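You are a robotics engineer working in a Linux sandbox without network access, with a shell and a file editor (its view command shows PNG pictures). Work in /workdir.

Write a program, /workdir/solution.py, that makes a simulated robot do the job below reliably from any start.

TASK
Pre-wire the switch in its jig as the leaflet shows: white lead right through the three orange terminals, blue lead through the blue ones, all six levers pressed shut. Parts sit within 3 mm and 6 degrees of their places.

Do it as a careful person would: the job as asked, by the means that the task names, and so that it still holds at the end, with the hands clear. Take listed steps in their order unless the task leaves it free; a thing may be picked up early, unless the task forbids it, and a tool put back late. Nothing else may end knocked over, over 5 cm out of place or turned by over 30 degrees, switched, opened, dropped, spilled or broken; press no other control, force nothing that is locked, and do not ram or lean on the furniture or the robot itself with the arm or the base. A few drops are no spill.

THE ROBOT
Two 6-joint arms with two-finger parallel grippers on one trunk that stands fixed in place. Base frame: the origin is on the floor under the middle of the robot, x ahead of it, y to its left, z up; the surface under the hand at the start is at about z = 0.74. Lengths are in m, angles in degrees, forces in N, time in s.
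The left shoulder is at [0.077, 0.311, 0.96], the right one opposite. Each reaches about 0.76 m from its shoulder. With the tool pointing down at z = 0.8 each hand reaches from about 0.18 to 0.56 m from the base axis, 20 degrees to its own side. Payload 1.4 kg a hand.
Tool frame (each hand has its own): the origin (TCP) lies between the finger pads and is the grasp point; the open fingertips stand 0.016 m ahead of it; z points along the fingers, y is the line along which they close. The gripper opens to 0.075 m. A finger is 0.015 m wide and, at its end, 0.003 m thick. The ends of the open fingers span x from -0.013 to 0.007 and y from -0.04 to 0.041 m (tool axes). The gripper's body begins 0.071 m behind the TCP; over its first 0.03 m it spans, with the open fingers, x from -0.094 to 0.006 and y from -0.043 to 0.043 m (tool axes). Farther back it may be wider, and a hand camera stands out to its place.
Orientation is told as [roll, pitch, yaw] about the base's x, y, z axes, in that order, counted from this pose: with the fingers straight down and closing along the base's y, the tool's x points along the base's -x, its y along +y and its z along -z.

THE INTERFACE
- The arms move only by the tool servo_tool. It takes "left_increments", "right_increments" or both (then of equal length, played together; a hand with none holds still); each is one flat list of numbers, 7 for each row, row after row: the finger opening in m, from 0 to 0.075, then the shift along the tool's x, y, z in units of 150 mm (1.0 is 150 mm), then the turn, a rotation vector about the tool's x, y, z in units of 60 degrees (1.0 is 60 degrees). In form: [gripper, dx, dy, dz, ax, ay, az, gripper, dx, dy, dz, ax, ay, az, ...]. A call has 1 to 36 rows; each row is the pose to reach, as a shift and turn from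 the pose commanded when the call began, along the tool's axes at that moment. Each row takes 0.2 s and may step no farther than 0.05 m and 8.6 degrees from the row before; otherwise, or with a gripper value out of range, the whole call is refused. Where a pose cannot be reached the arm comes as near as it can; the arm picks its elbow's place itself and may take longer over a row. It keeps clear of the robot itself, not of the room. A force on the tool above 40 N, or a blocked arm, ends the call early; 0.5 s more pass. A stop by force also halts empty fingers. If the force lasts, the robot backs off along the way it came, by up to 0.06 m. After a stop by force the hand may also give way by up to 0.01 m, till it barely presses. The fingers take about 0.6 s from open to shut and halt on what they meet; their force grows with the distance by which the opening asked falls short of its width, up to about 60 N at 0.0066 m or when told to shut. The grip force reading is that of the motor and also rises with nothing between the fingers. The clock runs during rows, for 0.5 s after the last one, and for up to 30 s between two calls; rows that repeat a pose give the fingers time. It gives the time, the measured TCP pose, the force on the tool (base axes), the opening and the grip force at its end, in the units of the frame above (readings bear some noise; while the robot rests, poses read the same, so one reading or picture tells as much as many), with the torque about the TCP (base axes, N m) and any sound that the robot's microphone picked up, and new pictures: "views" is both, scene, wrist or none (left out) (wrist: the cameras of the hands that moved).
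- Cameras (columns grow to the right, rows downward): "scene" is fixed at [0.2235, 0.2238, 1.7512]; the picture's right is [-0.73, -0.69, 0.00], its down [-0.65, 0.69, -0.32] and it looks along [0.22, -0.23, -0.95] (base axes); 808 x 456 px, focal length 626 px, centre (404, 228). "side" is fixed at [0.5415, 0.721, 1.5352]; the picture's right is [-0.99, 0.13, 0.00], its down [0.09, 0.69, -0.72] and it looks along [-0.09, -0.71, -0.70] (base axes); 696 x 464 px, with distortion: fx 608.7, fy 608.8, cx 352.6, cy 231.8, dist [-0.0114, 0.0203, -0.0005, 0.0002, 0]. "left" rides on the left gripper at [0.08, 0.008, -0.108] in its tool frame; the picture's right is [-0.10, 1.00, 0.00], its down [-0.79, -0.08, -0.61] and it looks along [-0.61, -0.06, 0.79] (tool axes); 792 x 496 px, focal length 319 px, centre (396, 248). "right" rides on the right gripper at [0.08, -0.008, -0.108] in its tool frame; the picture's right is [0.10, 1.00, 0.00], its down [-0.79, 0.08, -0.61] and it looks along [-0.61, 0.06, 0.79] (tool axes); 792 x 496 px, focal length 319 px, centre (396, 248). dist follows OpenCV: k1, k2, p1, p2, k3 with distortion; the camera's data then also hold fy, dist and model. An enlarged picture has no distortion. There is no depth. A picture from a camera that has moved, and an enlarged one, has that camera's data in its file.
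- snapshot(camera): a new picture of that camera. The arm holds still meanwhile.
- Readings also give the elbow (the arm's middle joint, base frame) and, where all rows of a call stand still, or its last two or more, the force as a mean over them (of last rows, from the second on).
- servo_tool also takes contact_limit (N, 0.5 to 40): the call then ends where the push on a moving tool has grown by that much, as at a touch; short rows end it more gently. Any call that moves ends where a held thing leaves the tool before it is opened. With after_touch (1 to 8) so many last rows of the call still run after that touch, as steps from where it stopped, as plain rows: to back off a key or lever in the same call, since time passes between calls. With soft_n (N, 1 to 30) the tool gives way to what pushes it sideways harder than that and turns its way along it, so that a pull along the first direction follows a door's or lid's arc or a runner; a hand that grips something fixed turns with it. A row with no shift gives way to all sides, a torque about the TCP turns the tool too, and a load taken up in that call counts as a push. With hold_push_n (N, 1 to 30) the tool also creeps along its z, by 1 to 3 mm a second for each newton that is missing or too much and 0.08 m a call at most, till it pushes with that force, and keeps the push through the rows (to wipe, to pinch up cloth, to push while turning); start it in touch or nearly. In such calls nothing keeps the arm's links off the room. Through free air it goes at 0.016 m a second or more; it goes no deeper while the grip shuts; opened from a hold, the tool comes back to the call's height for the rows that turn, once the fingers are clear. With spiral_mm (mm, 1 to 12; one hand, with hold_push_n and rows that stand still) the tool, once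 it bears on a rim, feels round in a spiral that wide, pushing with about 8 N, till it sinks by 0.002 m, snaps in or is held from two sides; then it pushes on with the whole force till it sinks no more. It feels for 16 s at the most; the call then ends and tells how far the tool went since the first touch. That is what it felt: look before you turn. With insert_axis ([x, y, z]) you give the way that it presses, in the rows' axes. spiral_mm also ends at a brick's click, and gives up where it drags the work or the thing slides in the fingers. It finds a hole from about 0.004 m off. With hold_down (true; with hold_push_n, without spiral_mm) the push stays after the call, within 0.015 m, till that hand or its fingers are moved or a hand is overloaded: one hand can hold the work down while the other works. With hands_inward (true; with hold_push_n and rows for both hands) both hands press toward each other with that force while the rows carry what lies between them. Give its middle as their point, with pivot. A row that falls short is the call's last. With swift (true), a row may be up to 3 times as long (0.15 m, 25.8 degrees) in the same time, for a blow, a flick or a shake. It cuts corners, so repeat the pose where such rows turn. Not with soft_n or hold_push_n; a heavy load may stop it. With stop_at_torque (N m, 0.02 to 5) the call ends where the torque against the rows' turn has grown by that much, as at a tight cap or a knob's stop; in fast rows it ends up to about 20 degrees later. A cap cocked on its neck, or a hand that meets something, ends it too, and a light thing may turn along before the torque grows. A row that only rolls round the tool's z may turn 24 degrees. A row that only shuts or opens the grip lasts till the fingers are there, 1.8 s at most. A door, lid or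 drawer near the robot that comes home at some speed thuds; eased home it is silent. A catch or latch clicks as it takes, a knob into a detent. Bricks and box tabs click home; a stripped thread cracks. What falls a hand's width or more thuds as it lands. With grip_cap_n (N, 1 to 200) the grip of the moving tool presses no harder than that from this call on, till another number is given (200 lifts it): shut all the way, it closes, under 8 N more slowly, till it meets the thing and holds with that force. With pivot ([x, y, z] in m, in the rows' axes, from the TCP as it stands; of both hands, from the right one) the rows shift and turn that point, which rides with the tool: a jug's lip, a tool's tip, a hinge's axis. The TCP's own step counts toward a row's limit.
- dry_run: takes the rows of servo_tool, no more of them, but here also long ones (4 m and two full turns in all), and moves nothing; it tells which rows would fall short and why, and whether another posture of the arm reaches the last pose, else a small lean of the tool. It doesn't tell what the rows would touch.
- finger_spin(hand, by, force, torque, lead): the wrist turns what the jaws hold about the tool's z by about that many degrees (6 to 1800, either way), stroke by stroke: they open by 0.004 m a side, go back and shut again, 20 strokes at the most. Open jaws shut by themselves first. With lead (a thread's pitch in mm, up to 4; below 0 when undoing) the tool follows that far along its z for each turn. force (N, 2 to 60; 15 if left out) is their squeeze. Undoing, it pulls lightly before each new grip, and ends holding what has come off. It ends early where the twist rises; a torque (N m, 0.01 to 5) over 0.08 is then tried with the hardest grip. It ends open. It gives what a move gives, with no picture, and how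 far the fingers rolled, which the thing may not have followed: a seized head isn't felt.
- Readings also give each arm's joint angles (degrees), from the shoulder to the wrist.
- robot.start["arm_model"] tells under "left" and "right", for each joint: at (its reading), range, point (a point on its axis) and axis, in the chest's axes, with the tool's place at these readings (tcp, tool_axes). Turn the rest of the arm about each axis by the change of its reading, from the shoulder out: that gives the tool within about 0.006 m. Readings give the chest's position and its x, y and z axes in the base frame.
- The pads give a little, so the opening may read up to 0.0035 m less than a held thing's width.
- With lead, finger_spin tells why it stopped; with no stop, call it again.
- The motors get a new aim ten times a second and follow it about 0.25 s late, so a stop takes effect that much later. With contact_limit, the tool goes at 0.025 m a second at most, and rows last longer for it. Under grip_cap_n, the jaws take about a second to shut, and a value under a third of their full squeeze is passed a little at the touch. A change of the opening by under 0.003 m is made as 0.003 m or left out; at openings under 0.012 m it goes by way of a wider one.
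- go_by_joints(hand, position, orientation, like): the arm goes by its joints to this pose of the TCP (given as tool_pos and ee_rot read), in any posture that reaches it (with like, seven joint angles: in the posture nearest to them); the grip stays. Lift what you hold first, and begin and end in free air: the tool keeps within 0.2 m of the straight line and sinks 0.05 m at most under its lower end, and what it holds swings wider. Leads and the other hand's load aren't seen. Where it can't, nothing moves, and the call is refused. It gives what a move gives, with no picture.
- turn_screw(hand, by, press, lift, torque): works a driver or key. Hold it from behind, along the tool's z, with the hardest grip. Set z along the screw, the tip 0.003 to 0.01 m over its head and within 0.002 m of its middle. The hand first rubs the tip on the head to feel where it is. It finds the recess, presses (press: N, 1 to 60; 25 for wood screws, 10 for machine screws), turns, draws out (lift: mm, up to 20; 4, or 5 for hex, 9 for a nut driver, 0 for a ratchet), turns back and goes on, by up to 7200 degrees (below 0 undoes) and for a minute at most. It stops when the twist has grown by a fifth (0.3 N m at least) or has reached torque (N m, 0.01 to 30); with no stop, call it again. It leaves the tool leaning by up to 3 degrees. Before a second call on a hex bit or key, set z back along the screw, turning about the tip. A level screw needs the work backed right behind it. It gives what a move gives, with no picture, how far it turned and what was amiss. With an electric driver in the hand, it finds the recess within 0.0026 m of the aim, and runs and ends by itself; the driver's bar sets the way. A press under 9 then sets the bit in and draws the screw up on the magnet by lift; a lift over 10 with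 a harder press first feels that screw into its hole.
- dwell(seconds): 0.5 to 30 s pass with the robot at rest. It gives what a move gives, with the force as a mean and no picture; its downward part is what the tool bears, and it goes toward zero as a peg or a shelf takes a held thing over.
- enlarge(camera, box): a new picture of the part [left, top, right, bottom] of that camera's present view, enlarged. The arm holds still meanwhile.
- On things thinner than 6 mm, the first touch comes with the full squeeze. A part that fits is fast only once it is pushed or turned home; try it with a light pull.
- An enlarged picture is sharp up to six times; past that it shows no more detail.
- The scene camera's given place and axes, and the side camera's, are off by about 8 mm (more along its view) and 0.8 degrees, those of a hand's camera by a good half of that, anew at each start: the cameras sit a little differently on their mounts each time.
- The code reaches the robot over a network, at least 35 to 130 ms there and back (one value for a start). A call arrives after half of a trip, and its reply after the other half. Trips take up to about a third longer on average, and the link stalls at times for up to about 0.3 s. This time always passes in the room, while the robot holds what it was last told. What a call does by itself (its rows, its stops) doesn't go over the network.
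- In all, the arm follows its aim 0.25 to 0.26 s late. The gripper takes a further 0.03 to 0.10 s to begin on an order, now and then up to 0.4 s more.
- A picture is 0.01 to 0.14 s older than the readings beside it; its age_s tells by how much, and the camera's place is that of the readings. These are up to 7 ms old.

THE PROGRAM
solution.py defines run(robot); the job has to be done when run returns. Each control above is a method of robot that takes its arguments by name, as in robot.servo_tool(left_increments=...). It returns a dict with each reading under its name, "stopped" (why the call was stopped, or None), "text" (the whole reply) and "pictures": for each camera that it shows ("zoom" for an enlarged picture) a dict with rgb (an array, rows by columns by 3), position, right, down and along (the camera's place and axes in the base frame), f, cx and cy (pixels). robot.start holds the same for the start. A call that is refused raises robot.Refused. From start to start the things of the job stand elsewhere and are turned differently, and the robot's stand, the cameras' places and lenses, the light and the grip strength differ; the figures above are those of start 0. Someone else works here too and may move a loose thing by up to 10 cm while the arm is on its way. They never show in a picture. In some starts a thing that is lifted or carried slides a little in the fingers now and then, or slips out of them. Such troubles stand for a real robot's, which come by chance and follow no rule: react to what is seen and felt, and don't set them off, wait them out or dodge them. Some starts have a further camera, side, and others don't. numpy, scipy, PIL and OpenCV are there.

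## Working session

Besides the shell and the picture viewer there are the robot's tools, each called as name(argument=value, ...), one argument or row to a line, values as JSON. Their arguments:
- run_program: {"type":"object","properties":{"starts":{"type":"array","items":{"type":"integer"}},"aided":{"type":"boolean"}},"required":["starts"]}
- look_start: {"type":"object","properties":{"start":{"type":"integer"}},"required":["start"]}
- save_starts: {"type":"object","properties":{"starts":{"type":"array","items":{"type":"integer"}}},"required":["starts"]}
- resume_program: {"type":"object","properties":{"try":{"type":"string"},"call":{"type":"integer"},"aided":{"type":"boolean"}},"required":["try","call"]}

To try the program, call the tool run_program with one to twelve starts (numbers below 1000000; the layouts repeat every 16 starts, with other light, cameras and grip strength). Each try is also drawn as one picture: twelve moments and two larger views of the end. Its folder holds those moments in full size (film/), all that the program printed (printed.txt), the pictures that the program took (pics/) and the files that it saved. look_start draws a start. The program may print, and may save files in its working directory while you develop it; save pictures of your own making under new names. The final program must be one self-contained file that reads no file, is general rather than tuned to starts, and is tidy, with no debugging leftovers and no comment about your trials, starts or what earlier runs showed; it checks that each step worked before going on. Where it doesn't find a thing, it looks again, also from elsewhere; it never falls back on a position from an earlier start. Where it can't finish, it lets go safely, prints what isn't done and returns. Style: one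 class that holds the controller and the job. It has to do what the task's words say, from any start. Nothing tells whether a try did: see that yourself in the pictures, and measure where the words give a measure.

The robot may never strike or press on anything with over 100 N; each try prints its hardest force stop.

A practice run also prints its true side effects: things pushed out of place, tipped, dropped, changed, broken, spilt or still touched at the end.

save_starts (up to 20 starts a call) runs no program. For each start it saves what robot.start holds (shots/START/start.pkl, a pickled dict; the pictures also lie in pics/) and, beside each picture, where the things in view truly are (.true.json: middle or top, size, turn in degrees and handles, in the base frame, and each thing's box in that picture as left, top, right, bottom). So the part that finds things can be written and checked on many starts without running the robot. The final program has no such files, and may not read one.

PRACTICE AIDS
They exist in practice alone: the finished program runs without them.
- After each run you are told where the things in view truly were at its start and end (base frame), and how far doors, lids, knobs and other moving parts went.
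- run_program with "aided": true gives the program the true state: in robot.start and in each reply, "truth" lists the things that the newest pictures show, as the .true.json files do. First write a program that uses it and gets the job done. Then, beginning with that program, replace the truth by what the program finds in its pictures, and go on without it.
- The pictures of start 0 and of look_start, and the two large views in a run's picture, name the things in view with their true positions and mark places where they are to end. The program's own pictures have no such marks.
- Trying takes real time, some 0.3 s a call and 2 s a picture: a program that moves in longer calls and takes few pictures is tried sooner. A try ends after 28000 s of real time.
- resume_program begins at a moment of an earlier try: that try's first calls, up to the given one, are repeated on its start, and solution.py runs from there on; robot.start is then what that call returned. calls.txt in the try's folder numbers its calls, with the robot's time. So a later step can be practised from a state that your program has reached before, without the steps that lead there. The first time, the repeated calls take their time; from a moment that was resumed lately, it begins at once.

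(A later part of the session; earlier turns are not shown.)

```bash
cd /workdir && cat src/c_control.py; cat dev/wrap.py dev/stage.py dev/sum.sh dev/show.sh dev/off.py build.sh
```

```text
# ---------------------------------------------------------------- the robot and its job

def sigmas(*values):
    """Standard deviations of a pose from three in mm and three in degrees."""
    return np.array(values, float) * np.repeat([MM, DEG], 3)


def read_pose(reading, hand):
    roll, pitch, yaw = np.array(reading[hand + '_ee_rot']) * DEG
    return pose(reading[hand + '_tool_pos']) @ yawed(yaw) @ pitched(pitch) @ pose(turn=(roll, 0, 0)) @ DOWN


def camera_pose(picture):
    return framed([picture['right'], picture['down'], picture['along']], picture['position'])


def fingertips(point, yaw=0, lean=0):
    """The tool's pose with its tips at point (mm); it leans toward its camera's side."""
    return pose(np.array(point) * MM) @ yawed(yaw * DEG) @ pitched(-lean * DEG) @ DOWN @ pose(-TIP)


def backed(T, distance):
    return T @ pose((0, 0, -distance))


class Mishap(Exception):
    """A step did not go as it should."""


class Wiring:
    def __init__(self, robot):
        self.robot = robot
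        self.frames, self.covariance, self.known = {}, np.zeros((0, 0)), set()
        self.arms = {hand: self.make_arm(hand) for hand in HANDS}
        self.lenses = {}
        self.shapes = {'jig': jig_model(), 'rack': rack_model(), 'white': lead_model(PALE), 'blue': lead_model(BLUE)}
        self.levers = dict.fromkeys(LEVERS, LEVER_OPEN)
        self.clutter, self.surveyed = None, False
        for camera in (*HANDS, 'scene'):
            picture = robot.start['pictures'][camera]
            T, parent, doubt = camera_pose(picture), None, sigmas(8, 8, 12, .8, .8, .8)
            if camera in HANDS:
                T, parent, doubt = inv(read_pose(robot.start, camera)) @ T, camera, sigmas(4, 4, 4, .35, .35, .35)
            self.enter(camera + ' camera', parent, T, doubt)
            self.lenses[camera] = Record(f=picture['f'], centre=np.array([picture['cx'], picture['cy']]),
                                         size=np.array(picture['rgb'].shape[1::-1]), bench=bench_colour(picture['rgb']))

    def make_arm(self, hand):
        start = self.robot.start
        self.enter(hand + ' stand', None, np.eye(4), sigmas(14, 10, 6, .45, .65, .3))
        self.enter(hand, hand + ' stand', None, OFFSETS)
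        chain, chest = start['arm_model'][hand], framed(start['chest axes'], start['chest position'])
        axes = np.array(chain['axis'])[JOINTS] @ chest[:3, :3].T
        arm = Record(points=carry(chest, chain['point'])[JOINTS], axes=axes / norm(axes, axis=1, keepdims=True),
                     zero=np.array(chain['at'])[JOINTS] * DEG, tool=chest @ framed(chain['tool_axes'], chain['tcp']),
                     limits=(np.array(chain['range'])[JOINTS] + MARGINS) * DEG, offset=np.zeros(6),
                     stand=self.frames[hand + ' stand'], command=read_pose(start, hand), grip=WIDE,
                     lag=np.c_[np.zeros(6), PLAY], lag_doubt=np.tile(np.eye(2) * (0.3 * DEG) ** 2, (6, 1, 1)))
        arm.q, arm.opening = inverse(arm, arm.command, arm.zero), start[hand + '_gripper_width']
        return arm

    # ------------------------------------------------------------ what is where

    def enter(self, name, parent, T, doubt):
        """Starts afresh on the pose of name, given in its parent's frame."""
        if name not in self.frames:
            self.frames[name] = Record(slot=slice(len(self.covariance), len(self.covariance) + 6))
            self.covariance = np.pad(self.covariance, (0, 6))
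        frame = self.frames[name]
        frame.parent, frame.T = parent, T
        self.covariance[frame.slot] = self.covariance[:, frame.slot] = 0
        self.loosen(name, doubt)

    def loosen(self, name, doubt):
        slot = self.frames[name].slot
        self.covariance[slot, slot] += np.diag(doubt ** 2)

    def attach(self, name, parent, doubt):
        """From now on name rides with parent."""
        frame, T = self.frames[name], self.where(name)
        change = np.eye(len(self.covariance))
        change[frame.slot] = adjoint(inv(T)) @ (self.sway(name) - self.sway(parent))
        self.covariance = change @ self.covariance @ change.T
        frame.parent, frame.T = parent, inv(self.where(parent)) @ T
        self.loosen(name, doubt)

    def where(self, name):
        if name is None:
            return np.eye(4)
        if name in HANDS:
            return forward(self.arms[name], self.joints(name))[0]
        return self.where(self.frames[name].parent) @ self.frames[name].T

    def joints(self, hand):
        return self.arms[hand].q + self.arms[hand].offset

    def sway(self, name):
        """How the errors that the filter keeps move name, as twists in the base frame."""
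        if name is None:
            return np.zeros((6, len(self.covariance)))
        frame = self.frames[name]
        J = self.sway(frame.parent)
        if name in HANDS:
            J[:, frame.slot] = jacobian(*forward(self.arms[name], self.joints(name))[1:], np.zeros(3))
        else:
            J[:, frame.slot] = adjoint(self.where(name))
        return J

    def shape(self, name):
        if name in HANDS:
            return hand_model(round(self.arms[name].opening / MM, 1))
        return switch_model(tuple(self.levers.values())) if name == 'switch' else self.shapes[name]

    def things(self, but=None):
        return [(self.shape(n), self.where(n)) for n in THINGS if n in self.known and n != but]

    def others(self, name):
        return self.things(name) + [(self.shape(hand), self.where(hand)) for hand in HANDS if hand != name]

    def load(self, hand):
        return next((name for name in LOOSE if name in self.known and self.frames[name].parent == hand), None)

    def slack(self, name):
        """The covariance of what may have happened to name unnoticed: a slide between the pads, or a shift."""
        frame = self.frames[name]
        if frame.parent in HANDS:
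            spread = adjoint(inv(frame.T)) * sigmas(4, .2, 4, .3, 8, .3)
            return spread @ spread.T
        if frame.parent == 'switch':
            return np.diag(sigmas(5, .3, .3, 0, .5, .5) ** 2)
        return np.diag((sigmas(4, 4, 3, 6 * (name == 'switch'), 6, 6) if name in LOOSE else sigmas(3, 3, 3, 1, 1, 1)) ** 2)

    # ------------------------------------------------------------ looking

    def picture(self, camera, about=None, margin=0.015):
        """A new view: the whole, or enlarged round the points about."""
        lens = self.lenses[camera]
        if about is None:
            picture = self.robot.snapshot(camera=camera)['pictures'][camera]
        else:
            plain = Record(T=self.where(camera + ' camera'), f=lens.f, centre=lens.centre)
            pixels = project(plain, about)
            room = np.ptp(pixels, axis=0) + 2 * margin * lens.f / norm(np.mean(about, 0) - plain.T[:3, 3])
            half = lens.size * np.clip((room / lens.size).max(), 1 / 5, 1) / 2
            middle = np.clip((pixels.min(0) + pixels.max(0)) / 2, half, lens.size - half)
            corners = np.r_[middle - half, middle + half].round().astype(int).tolist()
            picture = self.robot.enlarge(camera=camera, box=corners)['pictures']['zoom']
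        lens.bench = bench_colour(picture['rgb'], lens.bench)
        return Record(camera=camera + ' camera', T=self.where(camera + ' camera'), bench=lens.bench, f=picture['f'],
                      centre=np.array([picture['cx'], picture['cy']]) - .5,
                      rgb=cv2.GaussianBlur(picture['rgb'].astype(np.float32), (0, 0), .8))

    def look(self, camera, *names, margin=0.015):
        return self.picture(camera, np.vstack([carry(self.where(n), self.shape(n).points[::5]) for n in names]), margin)

    def doubt(self, camera, name):
        """How the filter's errors show in a camera's fit of name, and the covariance of that fit's error."""
        H = adjoint(inv(self.where(name))) @ (self.sway(name) - self.sway(camera))
        free_lead = name in SIDES and self.frames[name].parent != 'switch'
        sight = np.r_[self.seen_from(name, camera)[:3, 3], 0, 0, 0] * (0.04 if free_lead else 0.006)
        return H, H @ self.covariance @ H.T + np.diag(FIT_NOISE ** 2) + np.outer(sight, sight)

    def best_fit(self, view, name, starts):
        """Fits name where it is expected and, if that goes poorly, where it may have got to."""
        view.T, T, shape, others = self.where(view.camera), self.where(name), self.shape(name), self.others(name)
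        spread = self.doubt(view.camera, name)[1]
        found = max((fit(view, shape, T, others, spread, start) for start in starts), key=lambda f: f.share)
        if found.share < 0.7 and found.outlined:
            spread = spread + self.slack(name)
            wider = fit(view, shape, T, others, spread, guess(view, shape, T, others, spread))
            return wider if wider.share > max(found.share + 0.15, 0.5) else found
        return found

    def measure(self, view, name, starts=(None,), least=0.35):
        """Fits name in the view and, if at least that share of its outline is there, updates the filter."""
        found = self.best_fit(view, name, starts)
        if found.share < least or found.count < 20:
            return False
        miss, slot = twist(inv(self.where(name)) @ found.T), self.frames[name].slot
        if name in LOOSE and miss @ solve(self.doubt(view.camera, name)[1], miss) > 12:
            self.covariance[slot, slot] += self.slack(name)
        seen, total = inv(view.T) @ found.T, np.zeros(len(self.covariance))
        for _ in range(3):
            H, spread = self.doubt(view.camera, name)
            gain = self.covariance @ H.T @ inv(spread)
            errors = gain @ (twist(self.seen_from(name, view.camera) @ seen) + H @ total) - total
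            total += errors
            for key, frame in self.frames.items():
                if key in HANDS:
                    self.arms[key].offset += errors[frame.slot]
                else:
                    frame.T = frame.T @ pose(*errors[frame.slot].reshape(2, 3))
        self.covariance -= gain @ (spread - inv(inv(spread) + found.info)) @ gain.T
        view.T = self.where(view.camera)
        return True

    def spot(self, view, name, reach=0.04, turn=12):
        """Like measure, for a level thing that may be as far as reach and turn (degrees) from where it is expected."""
        view.T = self.where(view.camera)
        turns = np.arange(-turn, turn + 1, 4) * DEG
        starts = search(view, self.shape(name), self.where(name), reach, turns, CELLS[name], 2)
        return self.measure(view, name, starts, 0.5)

    def seen_from(self, frame, name):
        return inv(self.where(frame)) @ self.where(name)

    # ------------------------------------------------------------ moving

    def note(self, reply):
        for hand, arm in self.arms.items():
            q = inverse(arm, arm.stand.T @ read_pose(reply, hand), arm.q)
            way = np.abs(q - arm.q).sum()
            if way > 0.1 * DEG:
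                self.loosen(hand, np.full(6, DRIFT * np.sqrt(way + 0.3)))
            arm.q, arm.opening = q, reply[hand + '_gripper_width'] or SHUT
        self.reading = reply

    def command(self, hand, aims):
        """Sends the poses of these motor angles as rows."""
        arm, rows = self.arms[hand], []
        last = arm.command
        for aim in aims:
            step = twist(inv(arm.stand.T @ last) @ forward(arm, aim)[0])
            parts = int(max(norm(step[:3]) / 0.045, norm(step[3:]) / (8 * DEG))) + 1
            rows += [last @ pose(step[:3] * k / parts, step[3:] * k / parts) for k in range(1, parts + 1)]
            last = rows[-1]
        while rows:
            turns = [apart(arm.command, T)[1] for T in rows[:36]]
            count = next((k for k, turn in enumerate(turns) if turn > 150 * DEG), len(turns))
            batch, rows = rows[:count], rows[count:]
            numbers = [np.r_[arm.grip, twist(inv(arm.command) @ T) / ROW_UNITS] for T in batch]
            reply = self.robot.servo_tool(**{hand + '_increments': np.ravel(numbers).tolist()})
            self.note(reply)
            arm.command = batch[-1]
            if reply['stopped']:
                arm.command = read_pose(reply, hand)
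                raise Mishap(reply['stopped'])

    def follow(self, hand, path, free=True):
        """Leads the joints along the path, each motor ahead of its joint by what friction holds it back."""
        arm = self.arms[hand]
        began, path = self.joints(hand), np.array(path)
        ways = np.clip(np.diff(path, axis=0, prepend=[began]) / (0.05 * DEG), -1, 1)
        aims = path - arm.offset + arm.lag[:, 0]
        ahead = aims + ways * arm.lag[:, 1]
        self.command(hand, [*ahead, ahead[-1], ahead[-1], aims[-1]])
        slid = (np.vstack([began, path])[-8:] - path[-1]) * -ways[-1]
        for k in np.nonzero(free & (slid.max(0) > 0.7 * RUN_UP))[0]:
            H, doubt = np.array([1, ways[-1, k]]), arm.lag_doubt[k] + np.eye(2) * (0.1 * DEG) ** 2
            gain = doubt @ H / (H @ doubt @ H + (0.12 * DEG) ** 2)
            arm.lag[k] = np.clip(arm.lag[k] + gain * (path[-1, k] - self.joints(hand)[k]), (-2 * DEG, 0), 2.5 * DEG)
            arm.lag_doubt[k] = doubt - np.outer(gain, H @ doubt)

    def line(self, hand, goals, pace=0.012, q=None):
        """Joint angles along straight lines from q (or from here) through the goals, pace apart."""
        arm, q, path = self.arms[hand], self.joints(hand) if q is None else q, []
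        T = forward(arm, q)[0]
        for goal in goals:
            step = twist(inv(T) @ goal)
            parts = int(max(norm(step[:3]), norm(step[3:]) * 0.2) / pace) + 1
            for k in range(1, parts + 1):
                nearer = inverse(arm, T @ pose(step[:3] * k / parts, step[3:] * k / parts), q)
                q = q if nearer is None or nearer[2] < STRAIGHT else nearer
                path.append(q)
            T = goal
        return path

    def move(self, hand, goal, pace=0.012, free=True):
        self.follow(hand, self.line(hand, [goal], pace), free)

    def stroke(self, hand, start, goal):
        """Goes to start and runs from there to goal. Joints with little to do get a run-up of their own."""
        back = self.line(hand, [start])
        end = self.line(hand, [goal], q=back[-1])[-1]
        way = end - back[-1]
        extra = np.sign(way) * np.minimum(np.abs(way) - RUN_UP, 0)
        back = back + np.outer(np.linspace(0, 1, len(back) + 1)[1:], extra)
        self.follow(hand, back, False)
        self.follow(hand, np.linspace(back[-1], end, 7)[1:])

    def settle(self, hand, start, goal, frame, within, point=TIP):
        """Repeats a stroke through free air until this point of the hand is within so many mm along the frame's axes."""
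        for attempt in range(5):
            miss = (carry(self.where(hand), point) - carry(goal, point)) @ self.where(frame)[:3, :3]
            if norm(miss / MM / within) < 1 + 0.1 * attempt:
                return
            self.stroke(hand, start, goal)

    def push(self, hand, path, forces, point=TIP):
< truncated lines 291-315 >
...es to goal over everything on the bench; a load is kept low where the way is free."""
        name, path = self.load(hand), self.path_over(hand, goal, LOW_Z)
        if name is None or not all(self.passes(name, forward(self.arms[hand], q)[0]) for q in path):
            path = self.path_over(hand, goal, SAFE_Z)
        self.follow(hand, path, False)

    def fingers(self, hand, opening):
        arm = self.arms[hand]
        rows = 2 + int(abs(opening - arm.opening) / 0.02)
        arm.grip = opening
        self.note(self.robot.servo_tool(**{hand + '_increments': [opening, 0, 0, 0, 0, 0, 0] * rows}))
        return arm.opening

    def park(self, hand):
        rest = fingertips((240, 450, 930) if hand == 'left' else (265, -300, 930))
        if apart(self.where(hand), rest)[0] > 0.04:
            self.travel(hand, rest)

    # ------------------------------------------------------------ planning

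    def clutter_at(self, points):
        """The distances from these points to any clutter and to the foot of clutter that may be tall."""
        if self.clutter is None:
            return np.ones((2, len(points)))
        cells = ((points[:, :2] - self.clutter.origin) / self.clutter.cell).round().astype(int)
        index = tuple(np.clip(cells[:, ::-1], 0, np.array(self.clutter.low.shape) - 1).T)
        return self.clutter.low[index], self.clutter.tall[index]

    def clearance(self, T):
        """The least gap between a hand at T and the bench, the clutter on it or the wall beyond the rack."""
        centres = carry(T, HAND_BALLS[:, :3])
        height, (low, tall) = centres[:, 2] - BENCH_Z, self.clutter_at(centres)
        gaps = [height + 0.01, np.hypot(low, np.maximum(height - CLUTTER_HEIGHT, 0)),
                tall * np.cos(LEAFLET_LEAN) + height * np.sin(LEAFLET_LEAN)]
        if 'rack' in self.known:
            gaps.append(centres[:, 1] - min(self.where('rack')[1, 3] - 0.22, -0.41))
        return (gaps - HAND_BALLS[:, 3]).min()

    def passes(self, name, T):
        """Whether a hand at T and the thing in it keep clear of all else."""
        shape, P = self.shape(name), raised(T @ self.frames[name].T, -0.008)
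        return (self.clearance(T) > 0.01 and self.clutter_at(carry(P, shape.points))[0].min() > 0.015
                and not collides(shape, P, self.things(name)))

    def strain(self, hand, T):
        """How awkward this pose is for the hand: infinite out of reach, large near obstacles or stretched."""
        q = posture(self.arms[hand], T)
        if q is None:
            return np.inf
        return (max(0, 0.025 - self.clearance(T)) / 0.01) ** 2 + (max(0, 60 * DEG - q[2]) / (20 * DEG)) ** 2

    def face(self, hand, target, bearing, elevation, distance, avoid=()):
        """Points the hand's camera at target from as near this bearing and elevation (degrees) as it can.

        It keeps away from the other arm, also in the postures in avoid that this will take.
        """
        options, avoid = [], [arm_balls(self.arms[OTHER[hand]], q) for q in (self.joints(OTHER[hand]), *avoid)]
        for turn, rise, more in product((0, 15, -15, 30, -30, 50, -50), (0, 10, -10, 20), (0, 0.04, 0.08, 0.12)):
            eye = self.frames[hand + ' camera'].T[:3, 3] + SIGHT * (distance + more)
            T = pose(target) @ yawed((bearing + turn) * DEG) @ pitched((elevation + rise - 66) * DEG) @ DOWN @ pose(-eye)
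            options.append((abs(turn) / 20 + abs(rise) / 10 + more / 0.08, T))
        best = (np.inf, None)
        for cost, T in sorted(options, key=lambda option: option[0]):
            q = posture(self.arms[hand], T) if cost < best[0] and T[2, 3] > BENCH_Z + 0.085 else None
            if q is not None and min(gap_between(arm_balls(self.arms[hand], q), balls) for balls in avoid) > 0.055:
                best = min(best, (cost + self.strain(hand, T), T), key=lambda option: option[0])
        if best[0] < 10:
            self.travel(hand, best[1])
        return best[0] < 10

    def bearing(self, hand, target):
        """The direction (degrees) from the hand's shoulder to target."""
        return np.arctan2(*(target - self.arms[hand].points[0])[1::-1]) / DEG


import time, pickle, sys
np.set_printoptions(precision=2, suppress=True, linewidth=200)
U = np.repeat([1000, 1 / DEG], 3)
class Dbg(Wiring):
    verbose = False
    def __init__(self, robot):
        self.n = 0; self.lines = []; self.truth = {}; self.log = []
        super().__init__(robot); self.reading = robot.start; self.keep(robot.start)
    def keep(self, r):
        for t in r.get('truth', []): self.truth[t['name']] = t
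    def say(self, *a):
        self.lines.append('%6.1f ' % self.reading['time_s'] + ' '.join(str(x) for x in a))
    def flush(self):
        open('dbg.txt', 'w').write('\n'.join(self.lines) + '\n'); pickle.dump(self.log, open('views.pkl', 'wb'))
    def picture(self, camera, about=None, margin=0.015):
        rb = self.robot; me = self
        class P:
            def __getattr__(s, k):
                def f(**kw):
                    r = getattr(rb, k)(**kw); me.keep(r); me.pic = list(r['pictures'].values())[0]; return r
                return f
        self.robot = P()
        try: v = super().picture(camera, about, margin)
        finally: self.robot = rb
        self.n += 1; v.n = self.n; v.im = v.rgb.astype(np.uint8).copy(); v.png = cv2.imencode('.jpg', self.pic['rgb'][:, :, ::-1], [1, 95])[1]
        cv2.imwrite('v%03d.jpg' % v.n, v.im[:, :, ::-1]); return v
    def snap(self):
        return dict(T={n: self.where(n) for n in self.frames}, P=self.covariance.copy(), levers=dict(self.levers), opening={h: a.opening for h, a in self.arms.items()},
                    q={h: a.q.copy() for h, a in self.arms.items()}, parent={n: f.parent for n, f in self.frames.items()}, truth=dict(self.truth), known=set(self.known))
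    def measure(self, view, name, starts=(None,), least=0.35):
        T0 = inv(self.where(view.camera)) @ self.where(name); before = self.snap(); t = time.time()
        S = self.doubt(view.camera, name)[1]
        ok = super().measure(view, name, starts, least); f = self.last_fit
        Tc = before['T'][view.camera]; d = twist(inv(Tc @ T0) @ f.T)
        self.say('v%d' % view.n, view.camera, name, 'OK' if ok else 'FAIL', 'share %.2f n %d' % (f.share, f.count), 'inn', d * U, 'sig', np.sqrt(np.diag(S)) * U, 'chi %.1f' % np.sqrt(d @ solve(S, d)))
        v = Record(**vars(view)); v.T = Tc
        e = outline(v, self.shape(name), f.T, [(self.shape(n), before['T'][n]) for n in self.frames if n != name and (n in self.known or n in HANDS)])
        if len(e.pixels):
            off, w = match(v, e, 3)
            for p, o, k in zip(e.pixels, off, w):
                cv2.circle(view.im, tuple((p * 16).round().astype(int)), 16, (0, 255, 0) if k > .3 and abs(o) < 1.5 else (255, 0, 255) if k > .3 else (255, 0, 0), -1, cv2.LINE_AA, 4)
        cv2.imwrite('v%03d.jpg' % view.n, view.im[:, :, ::-1])
        self.log.append(dict(n=view.n, png=view.png, f=view.f, centre=view.centre, bench=view.bench, camera=view.camera, name=name, ok=ok, share=f.share, before=before, after=self.snap(), S=S, fit=f.T, starts=starts))
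        return ok
    def best_fit(self, *a):
        self.last_fit = super().best_fit(*a); return self.last_fit
    def read_levers(self, view):
        super().read_levers(view); t = self.truth
        tr = [t.get('%s %s terminal lever' % ({19.5: 'first', 0: 'second', -19.5: 'third'}[x], 'orange' if s > 0 else 'blue'), {}).get('now') for s, x in LEVERS]
        bad = any(a is not None and abs(a - b) > 10 for a, b in zip(tr, self.levers.values()))
        self.say('LEVERS', 'WRONG' if bad else 'ok', view.camera, list(self.levers.values()), tr)
    def note(self, reply):
        super().note(reply); self.keep(reply)
        extra = [k for k in reply if not (k.startswith('stop') or k.startswith('left') or k.startswith('right') or k.startswith('chest') or k in ('time_s', 'text', 'truth', 'pictures', 'stopped'))]
        odd = [l for l in reply['text'].split('\n') if not (l.startswith(('left_', 'right_', 'chest', 'time_s', 'stops so')) or 'joints allow' in l)]
        if odd: self.say('REPLY', odd)
    def report(self, tag, hand, path, **k):
        arm = self.arms[hand]; goal = forward(arm, path[-1])[0]; T = self.where(hand)
        if self.verbose: self.say('  ' + tag, hand, len(path), 'to', goal[:3, 3] * 1000, 'err', (T[:3, 3] - goal[:3, 3]) * 1000, 'dq', (self.joints(hand) - path[-1]) / DEG, 'F', self.reading[hand + '_contact_force'], 'w', round(arm.opening * 1000, 1), k or '')
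    def follow(self, hand, path, *a, **options):
        r = super().follow(hand, path, *a, **options); self.report('follow', hand, path, **options); return r
    def tell(self, name):
        key = {'switch': 'lever-terminal switch', 'white': 'white bridge lead', 'blue': 'blue bridge lead'}[name]
        T = self.where(name); t = self.truth.get(key)
        self.say('TELL', name, carry(T, (0, 0, .014 if name == 'switch' else 0)) * 1000, 'yaw %.1f' % (heading(T) / DEG), 'truth', t and (t['centre'], t['yaw'], t['tilt']), *self.rel(name, key))
    def rel(self, name, key):
        if name == 'switch' or key not in self.truth: return ()
        s = self.truth['lever-terminal switch']; S = pose(s['centre']) @ yawed(s['yaw'] * DEG) @ pose((0, 0, -.014))
        return 'in switch: est', self.seen_from('switch', name)[:3, 3] * 1000, 'true', carry(inv(S), self.truth[key]['centre']) * 1000
    def attempt(self, action):
        f = getattr(action, 'func', action); self.say('STEP', f.__name__, getattr(action, 'args', ''))
        def logged():
            try: action()
            except (Mishap, self.robot.Refused) as e: self.say('MISHAP', e); raise
        return super().attempt(logged)
    def watch(self, name, *a, **k):
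        ok = super().watch(name, *a, **k); self.say('TIP', self.tip(name), *(self.rel(name, name + ' bridge lead') if self.truth else ())); return ok
    def feed(self, name, hand, home, aim):
        before = self.tip(name); ok = super().feed(name, hand, home, aim); self.say('FEED', ok, aim, 'from', before, 'to', self.tip(name)); return ok
    def route(self, name):
        t = time.time(); p = super().route(name); self.say('ROUTE', name, p.hand, 'final' if p.final else 'detour', '%.1f' % p.cost, 'took %.1f' % (time.time() - t)); return p
    def plan_levers(self, side):
        p = super().plan_levers(side); self.say('PLAN', p); return p
    def find(self, name, near):
        self.say('FIND', name, near); super().find(name, near)
        if name in LOOSE: self.tell(name)
    def press(self, hand, lever, *a):
        self.say('PRESS', lever); super().press(hand, lever, *a)
    def push(self, hand, *a):
        self.say('DOWN', twist(inv(self.where('switch')) @ self.where(hand) @ pose(TIP))[:3] * 1000, 'w %.1f' % (self.arms[hand].opening * 1000)); super().push(hand, *a)
        if self.truth:
            self.look(hand, 'switch'); s = self.truth['lever-terminal switch']
            self.say('ST', [round(k['now']) for n, k in sorted(self.truth.items()) if 'terminal lever' in n], s['centre'], 'tilt', s['tilt'])
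class X(Dbg):
    def __init__(self, robot):
        super().__init__(robot)
        self.rng = np.random.default_rng(int(abs(sum(robot.start['left_joint angles']) * 1000 + robot.start['right_tool_pos'][0] * 1e4)))
        self.stage = {n: self.rng.choice(k) for n, k in STAGES.items()}; self.say('STAGED', self.stage)
    def due(self, hand, kind):
        name = self.load(hand)
        if name and self.stage.get(name) == kind: self.stage[name] = None; return True
    def drop(self, hand):
        self.say('STAGED drop', self.load(hand), self.where(self.load(hand))[:3, 3] * 1000)
        self.fingers(hand, min(self.arms[hand].opening + .01, WIDE)); self.robot.dwell(seconds=1); self.fingers(hand, 0); raise Mishap('staged')
    def lift(self, name, hand):
        if self.due(hand, 'lift'): self.move(hand, raised(self.where(hand), self.rng.uniform(.01, .04))); self.drop(hand)
        super().lift(name, hand)
    def travel(self, hand, goal):
        if self.due(hand, 'way'):
            path = self.path_over(hand, goal, LOW_Z); self.follow(hand, path[:int(len(path) * self.rng.uniform(.3, .8)) + 1], False); self.drop(hand)
        super().travel(hand, goal)
        if self.due(hand, 'end'): self.drop(hand)
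    def settle(self, hand, *a):
        if self.due(hand, 'low'): self.drop(hand)
        super().settle(hand, *a)
    def watch(self, name, hand, *a):
        ok = super().watch(name, hand, *a); d = self.tip(name)[0]
        if -8 < d < 3 and self.due(hand, 'mouth') or d > 6 and self.due(hand, 'in') or d > 22 and self.due(hand, 'deep'): self.drop(hand)
        return ok
def run(robot):
    w = X(robot)
    try: w.work()
    finally: w.flush()
STAGES = {'switch': ['way', 'end', 'low', 'none'], 'white': ['lift', 'way', 'end', 'mouth', 'in'], 'blue': ['lift', 'way', 'end', 'mouth', 'in', 'deep']}
#!/bin/bash
for r in "$@"; do echo "== $r $(tail -1 $r/calls.txt)"; grep -a "MISHAP\|FIND\|FAIL\|WRONG\|FEED False\|detour\|STAGED\|out of reach" $r/dbg.txt | sed 's/ inn .*//' | cut -c1-${W:-130} | head -${N:-14}; done
#!/bin/bash
pat=$1; shift
for r in "$@"; do echo == $r; grep -a "$pat" $r/dbg.txt | sed 's/TELL white.*in switch/   /;s/TELL blue.*in switch/   /' | cut -c1-${W:-170}; done
import pickle,sys,subprocess
src=''.join(open('/workdir/src/'+f).read() for f in ('a_geometry.py','b_vision.py','c_control.py'))
exec(src)
np.set_printoptions(precision=2,suppress=True,linewidth=200)
U = np.repeat([1000, 1 / DEG], 3)
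SH={'jig': jig_model(), 'rack': rack_model(), 'white': lead_model(PALE), 'blue': lead_model(BLUE)}
def load(run): return pickle.load(open(run+'/views.pkl','rb'))
def shp(e,n):
    s=e['before']
    return hand_model(round(s['opening'][n]/MM,1)) if n in HANDS else switch_model(tuple(s['levers'].values())) if n=='switch' else SH[n]
def mkview(e,key='before'):
    rgb=cv2.imdecode(e['png'],1)[:,:,::-1]
    return Record(camera=e['camera'],T=e[key]['T'][e['camera']],bench=e['bench'],f=e['f'],centre=e['centre'],rgb=cv2.GaussianBlur(rgb.astype(np.float32),(0,0),.8),raw=rgb)
def oth(e,key='before'): return [(shp(e,n),T) for n,T in e[key]['T'].items() if n!=e['name'] and n in THINGS+HANDS]
def draw(v,shape,T,others,im=None):
    im=v.raw.copy() if im is None else im
    e=outline(v,shape,T,others)
    if len(e.pixels):
        off,w=match(v,e,3)
        for p,o,k in zip(e.pixels,off,w):
            cv2.circle(im, tuple((p * 16).round().astype(int)), 16, (0, 255, 0) if k > .3 and abs(o) < 1.5 else (255, 0, 255) if k > .3 else (255, 0, 0), -1, cv2.LINE_AA, 4)
    return im
#!/bin/bash
cat src/a_geometry.py src/b_vision.py src/c_control.py src/d_job.py > /tmp/main.py
if [ -n "$1" ]; then sed '/^def run(robot)/,$d' /tmp/main.py | cat - dev/wrap.py "$1" > solution.py; else cp /tmp/main.py solution.py; fi
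python3 -c "import ast;ast.parse(open('solution.py').read())"
```

```bash
cd /workdir && sed -n 288,318p src/c_control.py; W=200 dev/show.sh "STAGED\|TIP\|TELL\|STEP\|MISHAP\|FEED\|ROUTE\|REPLY" runs/032_start106 | head -70
```

```text
            self.stroke(hand, start, goal)

    def push(self, hand, path, forces, point=TIP):
        """Leads the joints along the path with the motors so far beyond it that this point bears on with these forces."""
        arm, aims, last = self.arms[hand], [], path[0]
        for q, force in zip(path, forces):
            T, points, axes = forward(arm, q)
            give = force @ jacobian(points, axes, carry(T, point))[:3] / STIFFNESS
            ways = np.clip((q - last) / (0.05 * DEG) + np.clip(give / (0.5 * DEG), -1, 1), -1, 1)
            aims.append(q - arm.offset + arm.lag[:, 0] + ways * arm.lag[:, 1] + give)
            last = q
        self.command(hand, aims)

    def path_over(self, hand, goal, height):
        """Joint angles that lead to goal by way of this height."""
        arm, here = self.arms[hand], self.where(hand)
        path = self.line(hand, [raised(here, height - here[2, 3])], 0.02) if here[2, 3] < height else [self.joints(hand)]
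        end = posture(arm, goal)
        if end is None:
            raise Mishap(f'the {hand} hand cannot reach where it has to go')
        above = posture(arm, raised(goal, height - goal[2, 3])) if goal[2, 3] < height else None
        for q in (end,) if above is None else (above, end):
            distance, angle = apart(forward(arm, path[-1])[0], forward(arm, q)[0])
            path += list(np.linspace(path[-1], q, int(max(distance / 0.025, angle / (6 * DEG))) + 2)[1:])
        return path

    def travel(self, hand, goal):
        """Goes to goal over everything on the bench; a load is kept low where the way is free."""
        name, path = self.load(hand), self.path_over(hand, goal, LOW_Z)
        if name is None or not all(self.passes(name, forward(self.arms[hand], q)[0]) for q in path):
            path = self.path_over(hand, goal, SAFE_Z)
== runs/032_start106
   0.0 STAGED {'switch': np.str_('low'), 'white': np.str_('way'), 'blue': np.str_('deep')}
   0.0 STEP take_stock 
  52.7 STEP seat_switch 
  52.7 ROUTE switch left final 1.9 took 0.1
  76.7 STAGED drop switch [468.29   1.48 774.84]
  81.5 MISHAP staged
  81.5 STEP take_stock 
 116.8 STEP seat_switch 
 116.8 ROUTE switch left final 0.9 took 0.1
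 152.4 STEP take_stock 
 158.4 STEP thread ('white',)
 158.4 ROUTE white right final 0.7 took 0.1
 176.8 STAGED drop white [ 474.74 -133.    805.4 ]
 180.8 MISHAP staged
 180.8 STEP take_stock 
 210.9    : est [98.42  4.05 -1.77] true [118.   5.  -6.]
 210.9 STEP thread ('white',)
 210.9 ROUTE white right final 0.7 took 0.0
 233.1 TIP [-32.21  -0.53  20.59] in switch: est [117.6   10.14  42.37] true [133.  11.  43.]
 237.7 TIP [-2.95 -0.3   0.83] in switch: est [88.35 10.52 23.12] true [104.  11.  23.]
 240.5 TIP [11.17  1.    1.42] in switch: est [74.23 11.7  24.07] true [89. 13. 24.]
 243.2 TIP [29.13 -0.49  0.17] in switch: est [56.27 10.27 22.7 ] true [72. 11. 23.]
 245.9 TIP [45.07  0.03  0.97] in switch: est [40.33 10.7  23.63] true [56. 11. 24.]
 248.7 TIP [58.21  0.19  1.27] in switch: est [27.19 11.34 23.65] true [41. 11. 24.]
 248.7 FEED True (0, 0.3) from [-2.95 -0.3   0.83] to [58.21  0.19  1.27]
 254.0 STEP take_stock 
 264.3 STEP shut_levers ('white',)
 312.9 REPLY ['heard: click']
 335.5 REPLY ['heard: click']
 365.9 REPLY ['heard: click']
 369.6 STEP take_stock 
 375.8 STEP thread ('blue',)
 375.8 ROUTE blue right final 0.3 took 0.0
 398.8 TIP [-29.45  -2.71  17.66] in switch: est [114.85 -13.2   40.48] true [115. -13.  40.]
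 403.2 TIP [-3.15 -0.07  1.89] in switch: est [ 88.55 -11.2   24.42] true [ 89. -11.  24.]
 407.9 TIP [-2.35  1.52  2.74] in switch: est [87.75 -9.73 25.14] true [ 88. -10.  25.]
 412.6 TIP [-2.4  -1.96  0.09] in switch: est [ 87.79 -12.86  22.69] true [ 88. -13.  22.]
 417.3 TIP [-1.91  0.67 -1.41] in switch: est [ 87.31 -10.48  21.31] true [ 88. -10.  21.]
 422.1 TIP [-2.28  0.66  1.39] in switch: est [ 87.68 -10.38  23.63] true [ 88. -10.  23.]
 424.5 TIP [10.33  0.07  0.35] in switch: est [ 75.07 -11.06  23.05] true [ 75. -11.  23.]
 427.1 TIP [27.96 -0.13  0.57] in switch: est [ 57.44 -11.44  23.22] true [ 58. -12.  23.]
 427.1 STAGED drop blue [457.67 -57.61 781.49]
 431.8 MISHAP staged
 431.8 STEP take_stock 
 447.3 STEP thread ('blue',)
 447.3 ROUTE blue right final 0.2 took 0.0
 466.0 TIP [28.17 -0.53  1.39] in switch: est [ 57.2  -12.1   21.95] true [ 57. -12.  20.]
 468.6 TIP [41.82 -0.25  1.11] in switch: est [ 43.57 -11.38  22.79] true [ 44. -12.  23.]
 471.6 TIP [53.93  0.78  0.01] in switch: est [ 31.46 -10.46  23.34] true [ 31. -11.  23.]
 471.6 FEED True (0, 0.3) from [28.17 -0.53  1.39] to [53.93  0.78  0.01]
 477.0 STEP take_stock 
 487.1 STEP shut_levers ('blue',)
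 520.4 REPLY ['heard: click']
 547.1 REPLY ['heard: click']
 577.5 REPLY ['heard: click']
 582.6 STEP take_stock 
```

```bash
cd /workdir && awk '$1>180 && $1<265' runs/032_start106/dbg.txt | cut -c1-190 | head -60
```

```text
 180.8 MISHAP staged
 180.8 STEP take_stock 
 188.2 v47 scene camera switch OK share 0.76 n 361 inn [-0.02 -0.05  0.24  0.05  0.06 -0.02] sig [0.71 2.14 6.43 0.21 0.21 0.2 ] chi 0.4
 188.2 LEVERS ok scene camera [60, 60, 60, 60, 60, 60] [60.0, 60.0, 60.0, 60.0, 60.0, 60.0]
 188.2 FIND white [ 0.47 -0.13  0.81]
 188.2 v49 scene camera white OK share 0.90 n 173 inn [-0.89 -0.84  2.42 -0.   -0.77 -1.7 ] sig [31.57 33.69 45.2   0.2  10.   10.01] chi 0.2
 193.6 v50 right camera white OK share 0.72 n 145 inn [ 1.35 -0.97 -1.42 -0.12 10.98  3.7 ] sig [ 5.33 10.54 19.86  0.64  8.05  2.89] chi 1.4
 204.1 v51 left camera white OK share 0.63 n 132 inn [-0.8  -0.73  2.48  0.03 -0.81  0.04] sig [ 4.33  8.59 10.44  0.56  1.29  0.8 ] chi 0.9
 210.9 TELL white [474.1  -98.41 756.84] yaw -90.1 truth ([0.48, -0.118, 0.752], -90.0, 14) in switch: est [98.42  4.05 -1.77] true [118.   5.  -6.]
 210.9 v52 scene camera blue OK share 0.82 n 203 inn [-1.29 -1.17  4.29 -0.01  0.04  0.02] sig [12.06 10.86 40.22  0.2   0.7   0.24] chi 0.2
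 210.9 STEP thread ('white',)
 210.9 ROUTE white right final 0.7 took 0.0
 217.3 v54 right camera white OK share 0.79 n 160 inn [ 1.07 -0.33 -1.78 -0.03  0.01  1.04] sig [6.86 6.04 9.76 0.65 0.9  4.1 ] chi 0.5
 219.8 v55 right camera white OK share 0.76 n 136 inn [-2.2  -0.17 -4.89 -0.06  0.16 -0.06] sig [5.   0.99 7.44 0.55 0.87 0.24] chi 0.9
 228.0 v56 right camera jig OK share 0.70 n 113 inn [-1.54  0.2   2.5   0.32  0.1   0.31] sig [3.28 3.31 3.94 0.59 0.53 0.59] chi 0.9
 233.1 v57 left camera jig OK share 0.91 n 444 inn [-1.15 -0.16 -4.11 -0.28  0.28 -0.04] sig [5.19 4.22 5.24 0.52 0.69 0.59] chi 0.9
 233.1 v57 left camera switch OK share 0.89 n 304 inn [ 0.43  0.79 -0.79  0.25 -0.01  0.03] sig [0.67 2.27 1.37 0.24 0.24 0.22] chi 1.4
 233.1 v57 left camera white OK share 0.37 n 80 inn [ 3.28  4.47 -1.11  0.03  0.65 -0.07] sig [ 8.4  12.29  7.99  0.36  2.05  0.8 ] chi 0.8
 233.1 TIP [-32.21  -0.53  20.59] in switch: est [117.6   10.14  42.37] true [133.  11.  43.]
 237.7 v58 right camera jig OK share 0.80 n 168 inn [-1.03 -0.38  0.73  0.16 -0.06  0.21] sig [1.9  1.19 1.8  0.36 0.43 0.34] chi 1.2
 237.7 v59 left camera jig OK share 0.83 n 435 inn [-0.06  1.08 -0.35 -0.    0.01  0.06] sig [1.21 2.3  1.65 0.19 0.21 0.2 ] chi 0.6
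 237.7 v59 left camera switch OK share 0.88 n 301 inn [ 0.15  0.26 -0.19  0.13 -0.01  0.02] sig [0.62 2.14 1.22 0.2  0.18 0.19] chi 0.8
 237.7 v59 left camera white OK share 0.60 n 127 inn [-1.4  -2.45  2.2   0.   -0.03 -0.02] sig [ 7.07 12.09  8.41  0.31  0.76  0.75] chi 0.6
 237.7 TIP [-2.95 -0.3   0.83] in switch: est [88.35 10.52 23.12] true [104.  11.  23.]
 240.5 v60 right camera jig OK share 0.85 n 221 inn [ 1.29  0.4   0.34 -0.02  0.01 -0.04] sig [1.53 0.74 1.46 0.28 0.38 0.25] chi 1.2
 240.5 v61 left camera jig OK share 0.80 n 416 inn [ 0.05  0.24 -0.92 -0.08  0.    0.01] sig [0.95 2.17 1.46 0.16 0.18 0.17] chi 1.0
 240.5 v61 left camera switch OK share 0.88 n 302 inn [ 0.17  0.28 -0.19  0.15 -0.07  0.03] sig [1.17 2.1  1.22 0.35 0.34 0.35] chi 0.5
 240.5 v61 left camera white OK share 0.64 n 126 inn [-2.87 -5.82  3.87  0.   -0.1  -0.03] sig [ 6.52 12.09  8.48  0.28  1.13  1.23] chi 0.6
 240.5 TIP [11.17  1.    1.42] in switch: est [74.23 11.7  24.07] true [89. 13. 24.]
 243.2 v62 right camera jig OK share 0.86 n 262 inn [-0.15 -0.2   0.42  0.02 -0.1   0.06] sig [1.39 0.73 1.42 0.25 0.32 0.21] chi 0.8
 243.2 v63 left camera jig OK share 0.79 n 418 inn [ 0.25  0.78 -0.17 -0.01 -0.04  0.02] sig [0.95 2.13 1.44 0.16 0.17 0.17] chi 0.5
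 243.2 v63 left camera switch OK share 0.87 n 299 inn [ 0.05  0.35 -0.14  0.04 -0.04 -0.04] sig [1.18 2.09 1.22 0.37 0.36 0.39] chi 0.3
 243.2 v63 left camera white OK share 0.54 n 88 inn [-2.51 -5.97  3.88  0.   -0.15 -0.09] sig [ 5.89 12.04  8.47  0.26  1.25  1.45] chi 0.7
 243.2 TIP [29.13 -0.49  0.17] in switch: est [56.27 10.27 22.7 ] true [72. 11. 23.]
 245.9 v64 right camera jig OK share 0.86 n 307 inn [-0.01  0.3   0.43  0.05 -0.02 -0.06] sig [1.3  0.73 1.41 0.23 0.28 0.2 ] chi 0.6
 245.9 v65 left camera jig OK share 0.79 n 415 inn [-0.14  0.65 -0.22  0.01  0.    0.04] sig [0.94 2.11 1.43 0.15 0.17 0.16] chi 0.5
 245.9 v65 left camera switch OK share 0.85 n 292 inn [-0.02  0.06 -0.08  0.01 -0.01  0.04] sig [1.18 2.08 1.21 0.38 0.36 0.39] chi 0.2
 245.9 v65 left camera white OK share 0.41 n 56 inn [-1.51 -4.11  2.84  0.   -0.08 -0.18] sig [ 5.26 12.05  8.5   0.25  1.35  1.62] chi 0.4
 245.9 TIP [45.07  0.03  0.97] in switch: est [40.33 10.7  23.63] true [56. 11. 24.]
 248.7 v66 right camera jig OK share 0.86 n 336 inn [-0.77 -0.8   0.59  0.   -0.02  0.11] sig [1.2  0.71 1.4  0.22 0.24 0.19] chi 1.8
 248.7 v67 left camera jig OK share 0.77 n 404 inn [ 0.28  0.68  0.21  0.02 -0.04 -0.  ] sig [0.94 2.1  1.42 0.15 0.17 0.16] chi 0.7
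 248.7 v67 left camera switch OK share 0.87 n 297 inn [-0.08  0.24  0.02 -0.01  0.02 -0.28] sig [1.18 2.08 1.21 0.38 0.36 0.4 ] chi 0.8
 248.7 v67 left camera white OK share 0.62 n 58 inn [ 2.36 -1.09  0.62 -0.    0.09 -0.09] sig [ 4.68 12.07  8.5   0.25  1.44  1.76] chi 2.0
 248.7 TIP [58.21  0.19  1.27] in switch: est [27.19 11.34 23.65] true [41. 11. 24.]
 248.7 FEED True (0, 0.3) from [-2.95 -0.3   0.83] to [58.21  0.19  1.27]
 254.0 v68 left camera jig OK share 0.76 n 395 inn [-0.19  0.32 -0.5  -0.04  0.03  0.03] sig [1.41 2.2  1.72 0.17 0.21 0.19] chi 0.4
 254.0 v68 left camera switch OK share 0.88 n 291 inn [ 0.04  0.03 -0.02 -0.03  0.02 -0.02] sig [0.63 2.07 1.18 0.23 0.2  0.26] chi 0.2
 254.0 v68 left camera white OK share 0.85 n 105 inn [-0.03 -0.86 -0.53  0.    0.8  -1.24] sig [1.41 2.19 1.6  0.25 1.51 1.89] chi 2.1
 254.0 STEP take_stock 
 264.3 v69 scene camera switch OK share 0.76 n 361 inn [-0.01  0.19 -0.17 -0.09  0.07  0.04] sig [0.71 2.16 6.41 0.23 0.21 0.24] chi 0.6
 264.3 LEVERS ok scene camera [60, 60, 60, 60, 60, 60] [60.0, 60.0, 60.0, 60.0, 60.0, 60.0]
 264.3 v70 scene camera white OK share 0.80 n 86 inn [ 0.08  0.71  0.66 -0.    0.5   0.79] sig [1.06 1.5  6.54 0.26 0.98 1.39] chi 1.2
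 264.3 v71 scene camera blue OK share 0.81 n 201 inn [-1.18 -1.07  3.92 -0.01  0.04  0.02] sig [12.09 10.93 40.16  0.19  0.69  0.23] chi 0.1
 264.3 STEP shut_levers ('white',)
 264.3 PLAN ('left', 58, 40)
```

```bash
cd /workdir && cat mont.py; r=runs/032_start106; python3 mont.py /tmp/m.jpg 2 0.9 $r/v049.jpg $r/v050.jpg $r/v055.jpg $r/v057.jpg $r/v059.jpg $r/v068.jpg
```

```text
import sys
from PIL import Image
def mont(files, out, cols=2, scale=1.0):
    ims=[Image.open(f).convert('RGB') for f in files]
    w=max(i.width for i in ims); h=max(i.height for i in ims)
    w=int(w*scale); h=int(h*scale)
    rows=(len(ims)+cols-1)//cols
    W=Image.new('RGB',(w*cols,h*rows))
    for k,i in enumerate(ims):
        if scale!=1: i=i.resize((int(i.width*scale),int(i.height*scale)),Image.LANCZOS)
        W.paste(i,((k%cols)*w,(k//cols)*h))
    W.save(out)
if __name__=='__main__':
    mont(sys.argv[4:],sys.argv[1],int(sys.argv[2]),float(sys.argv[3]))
```

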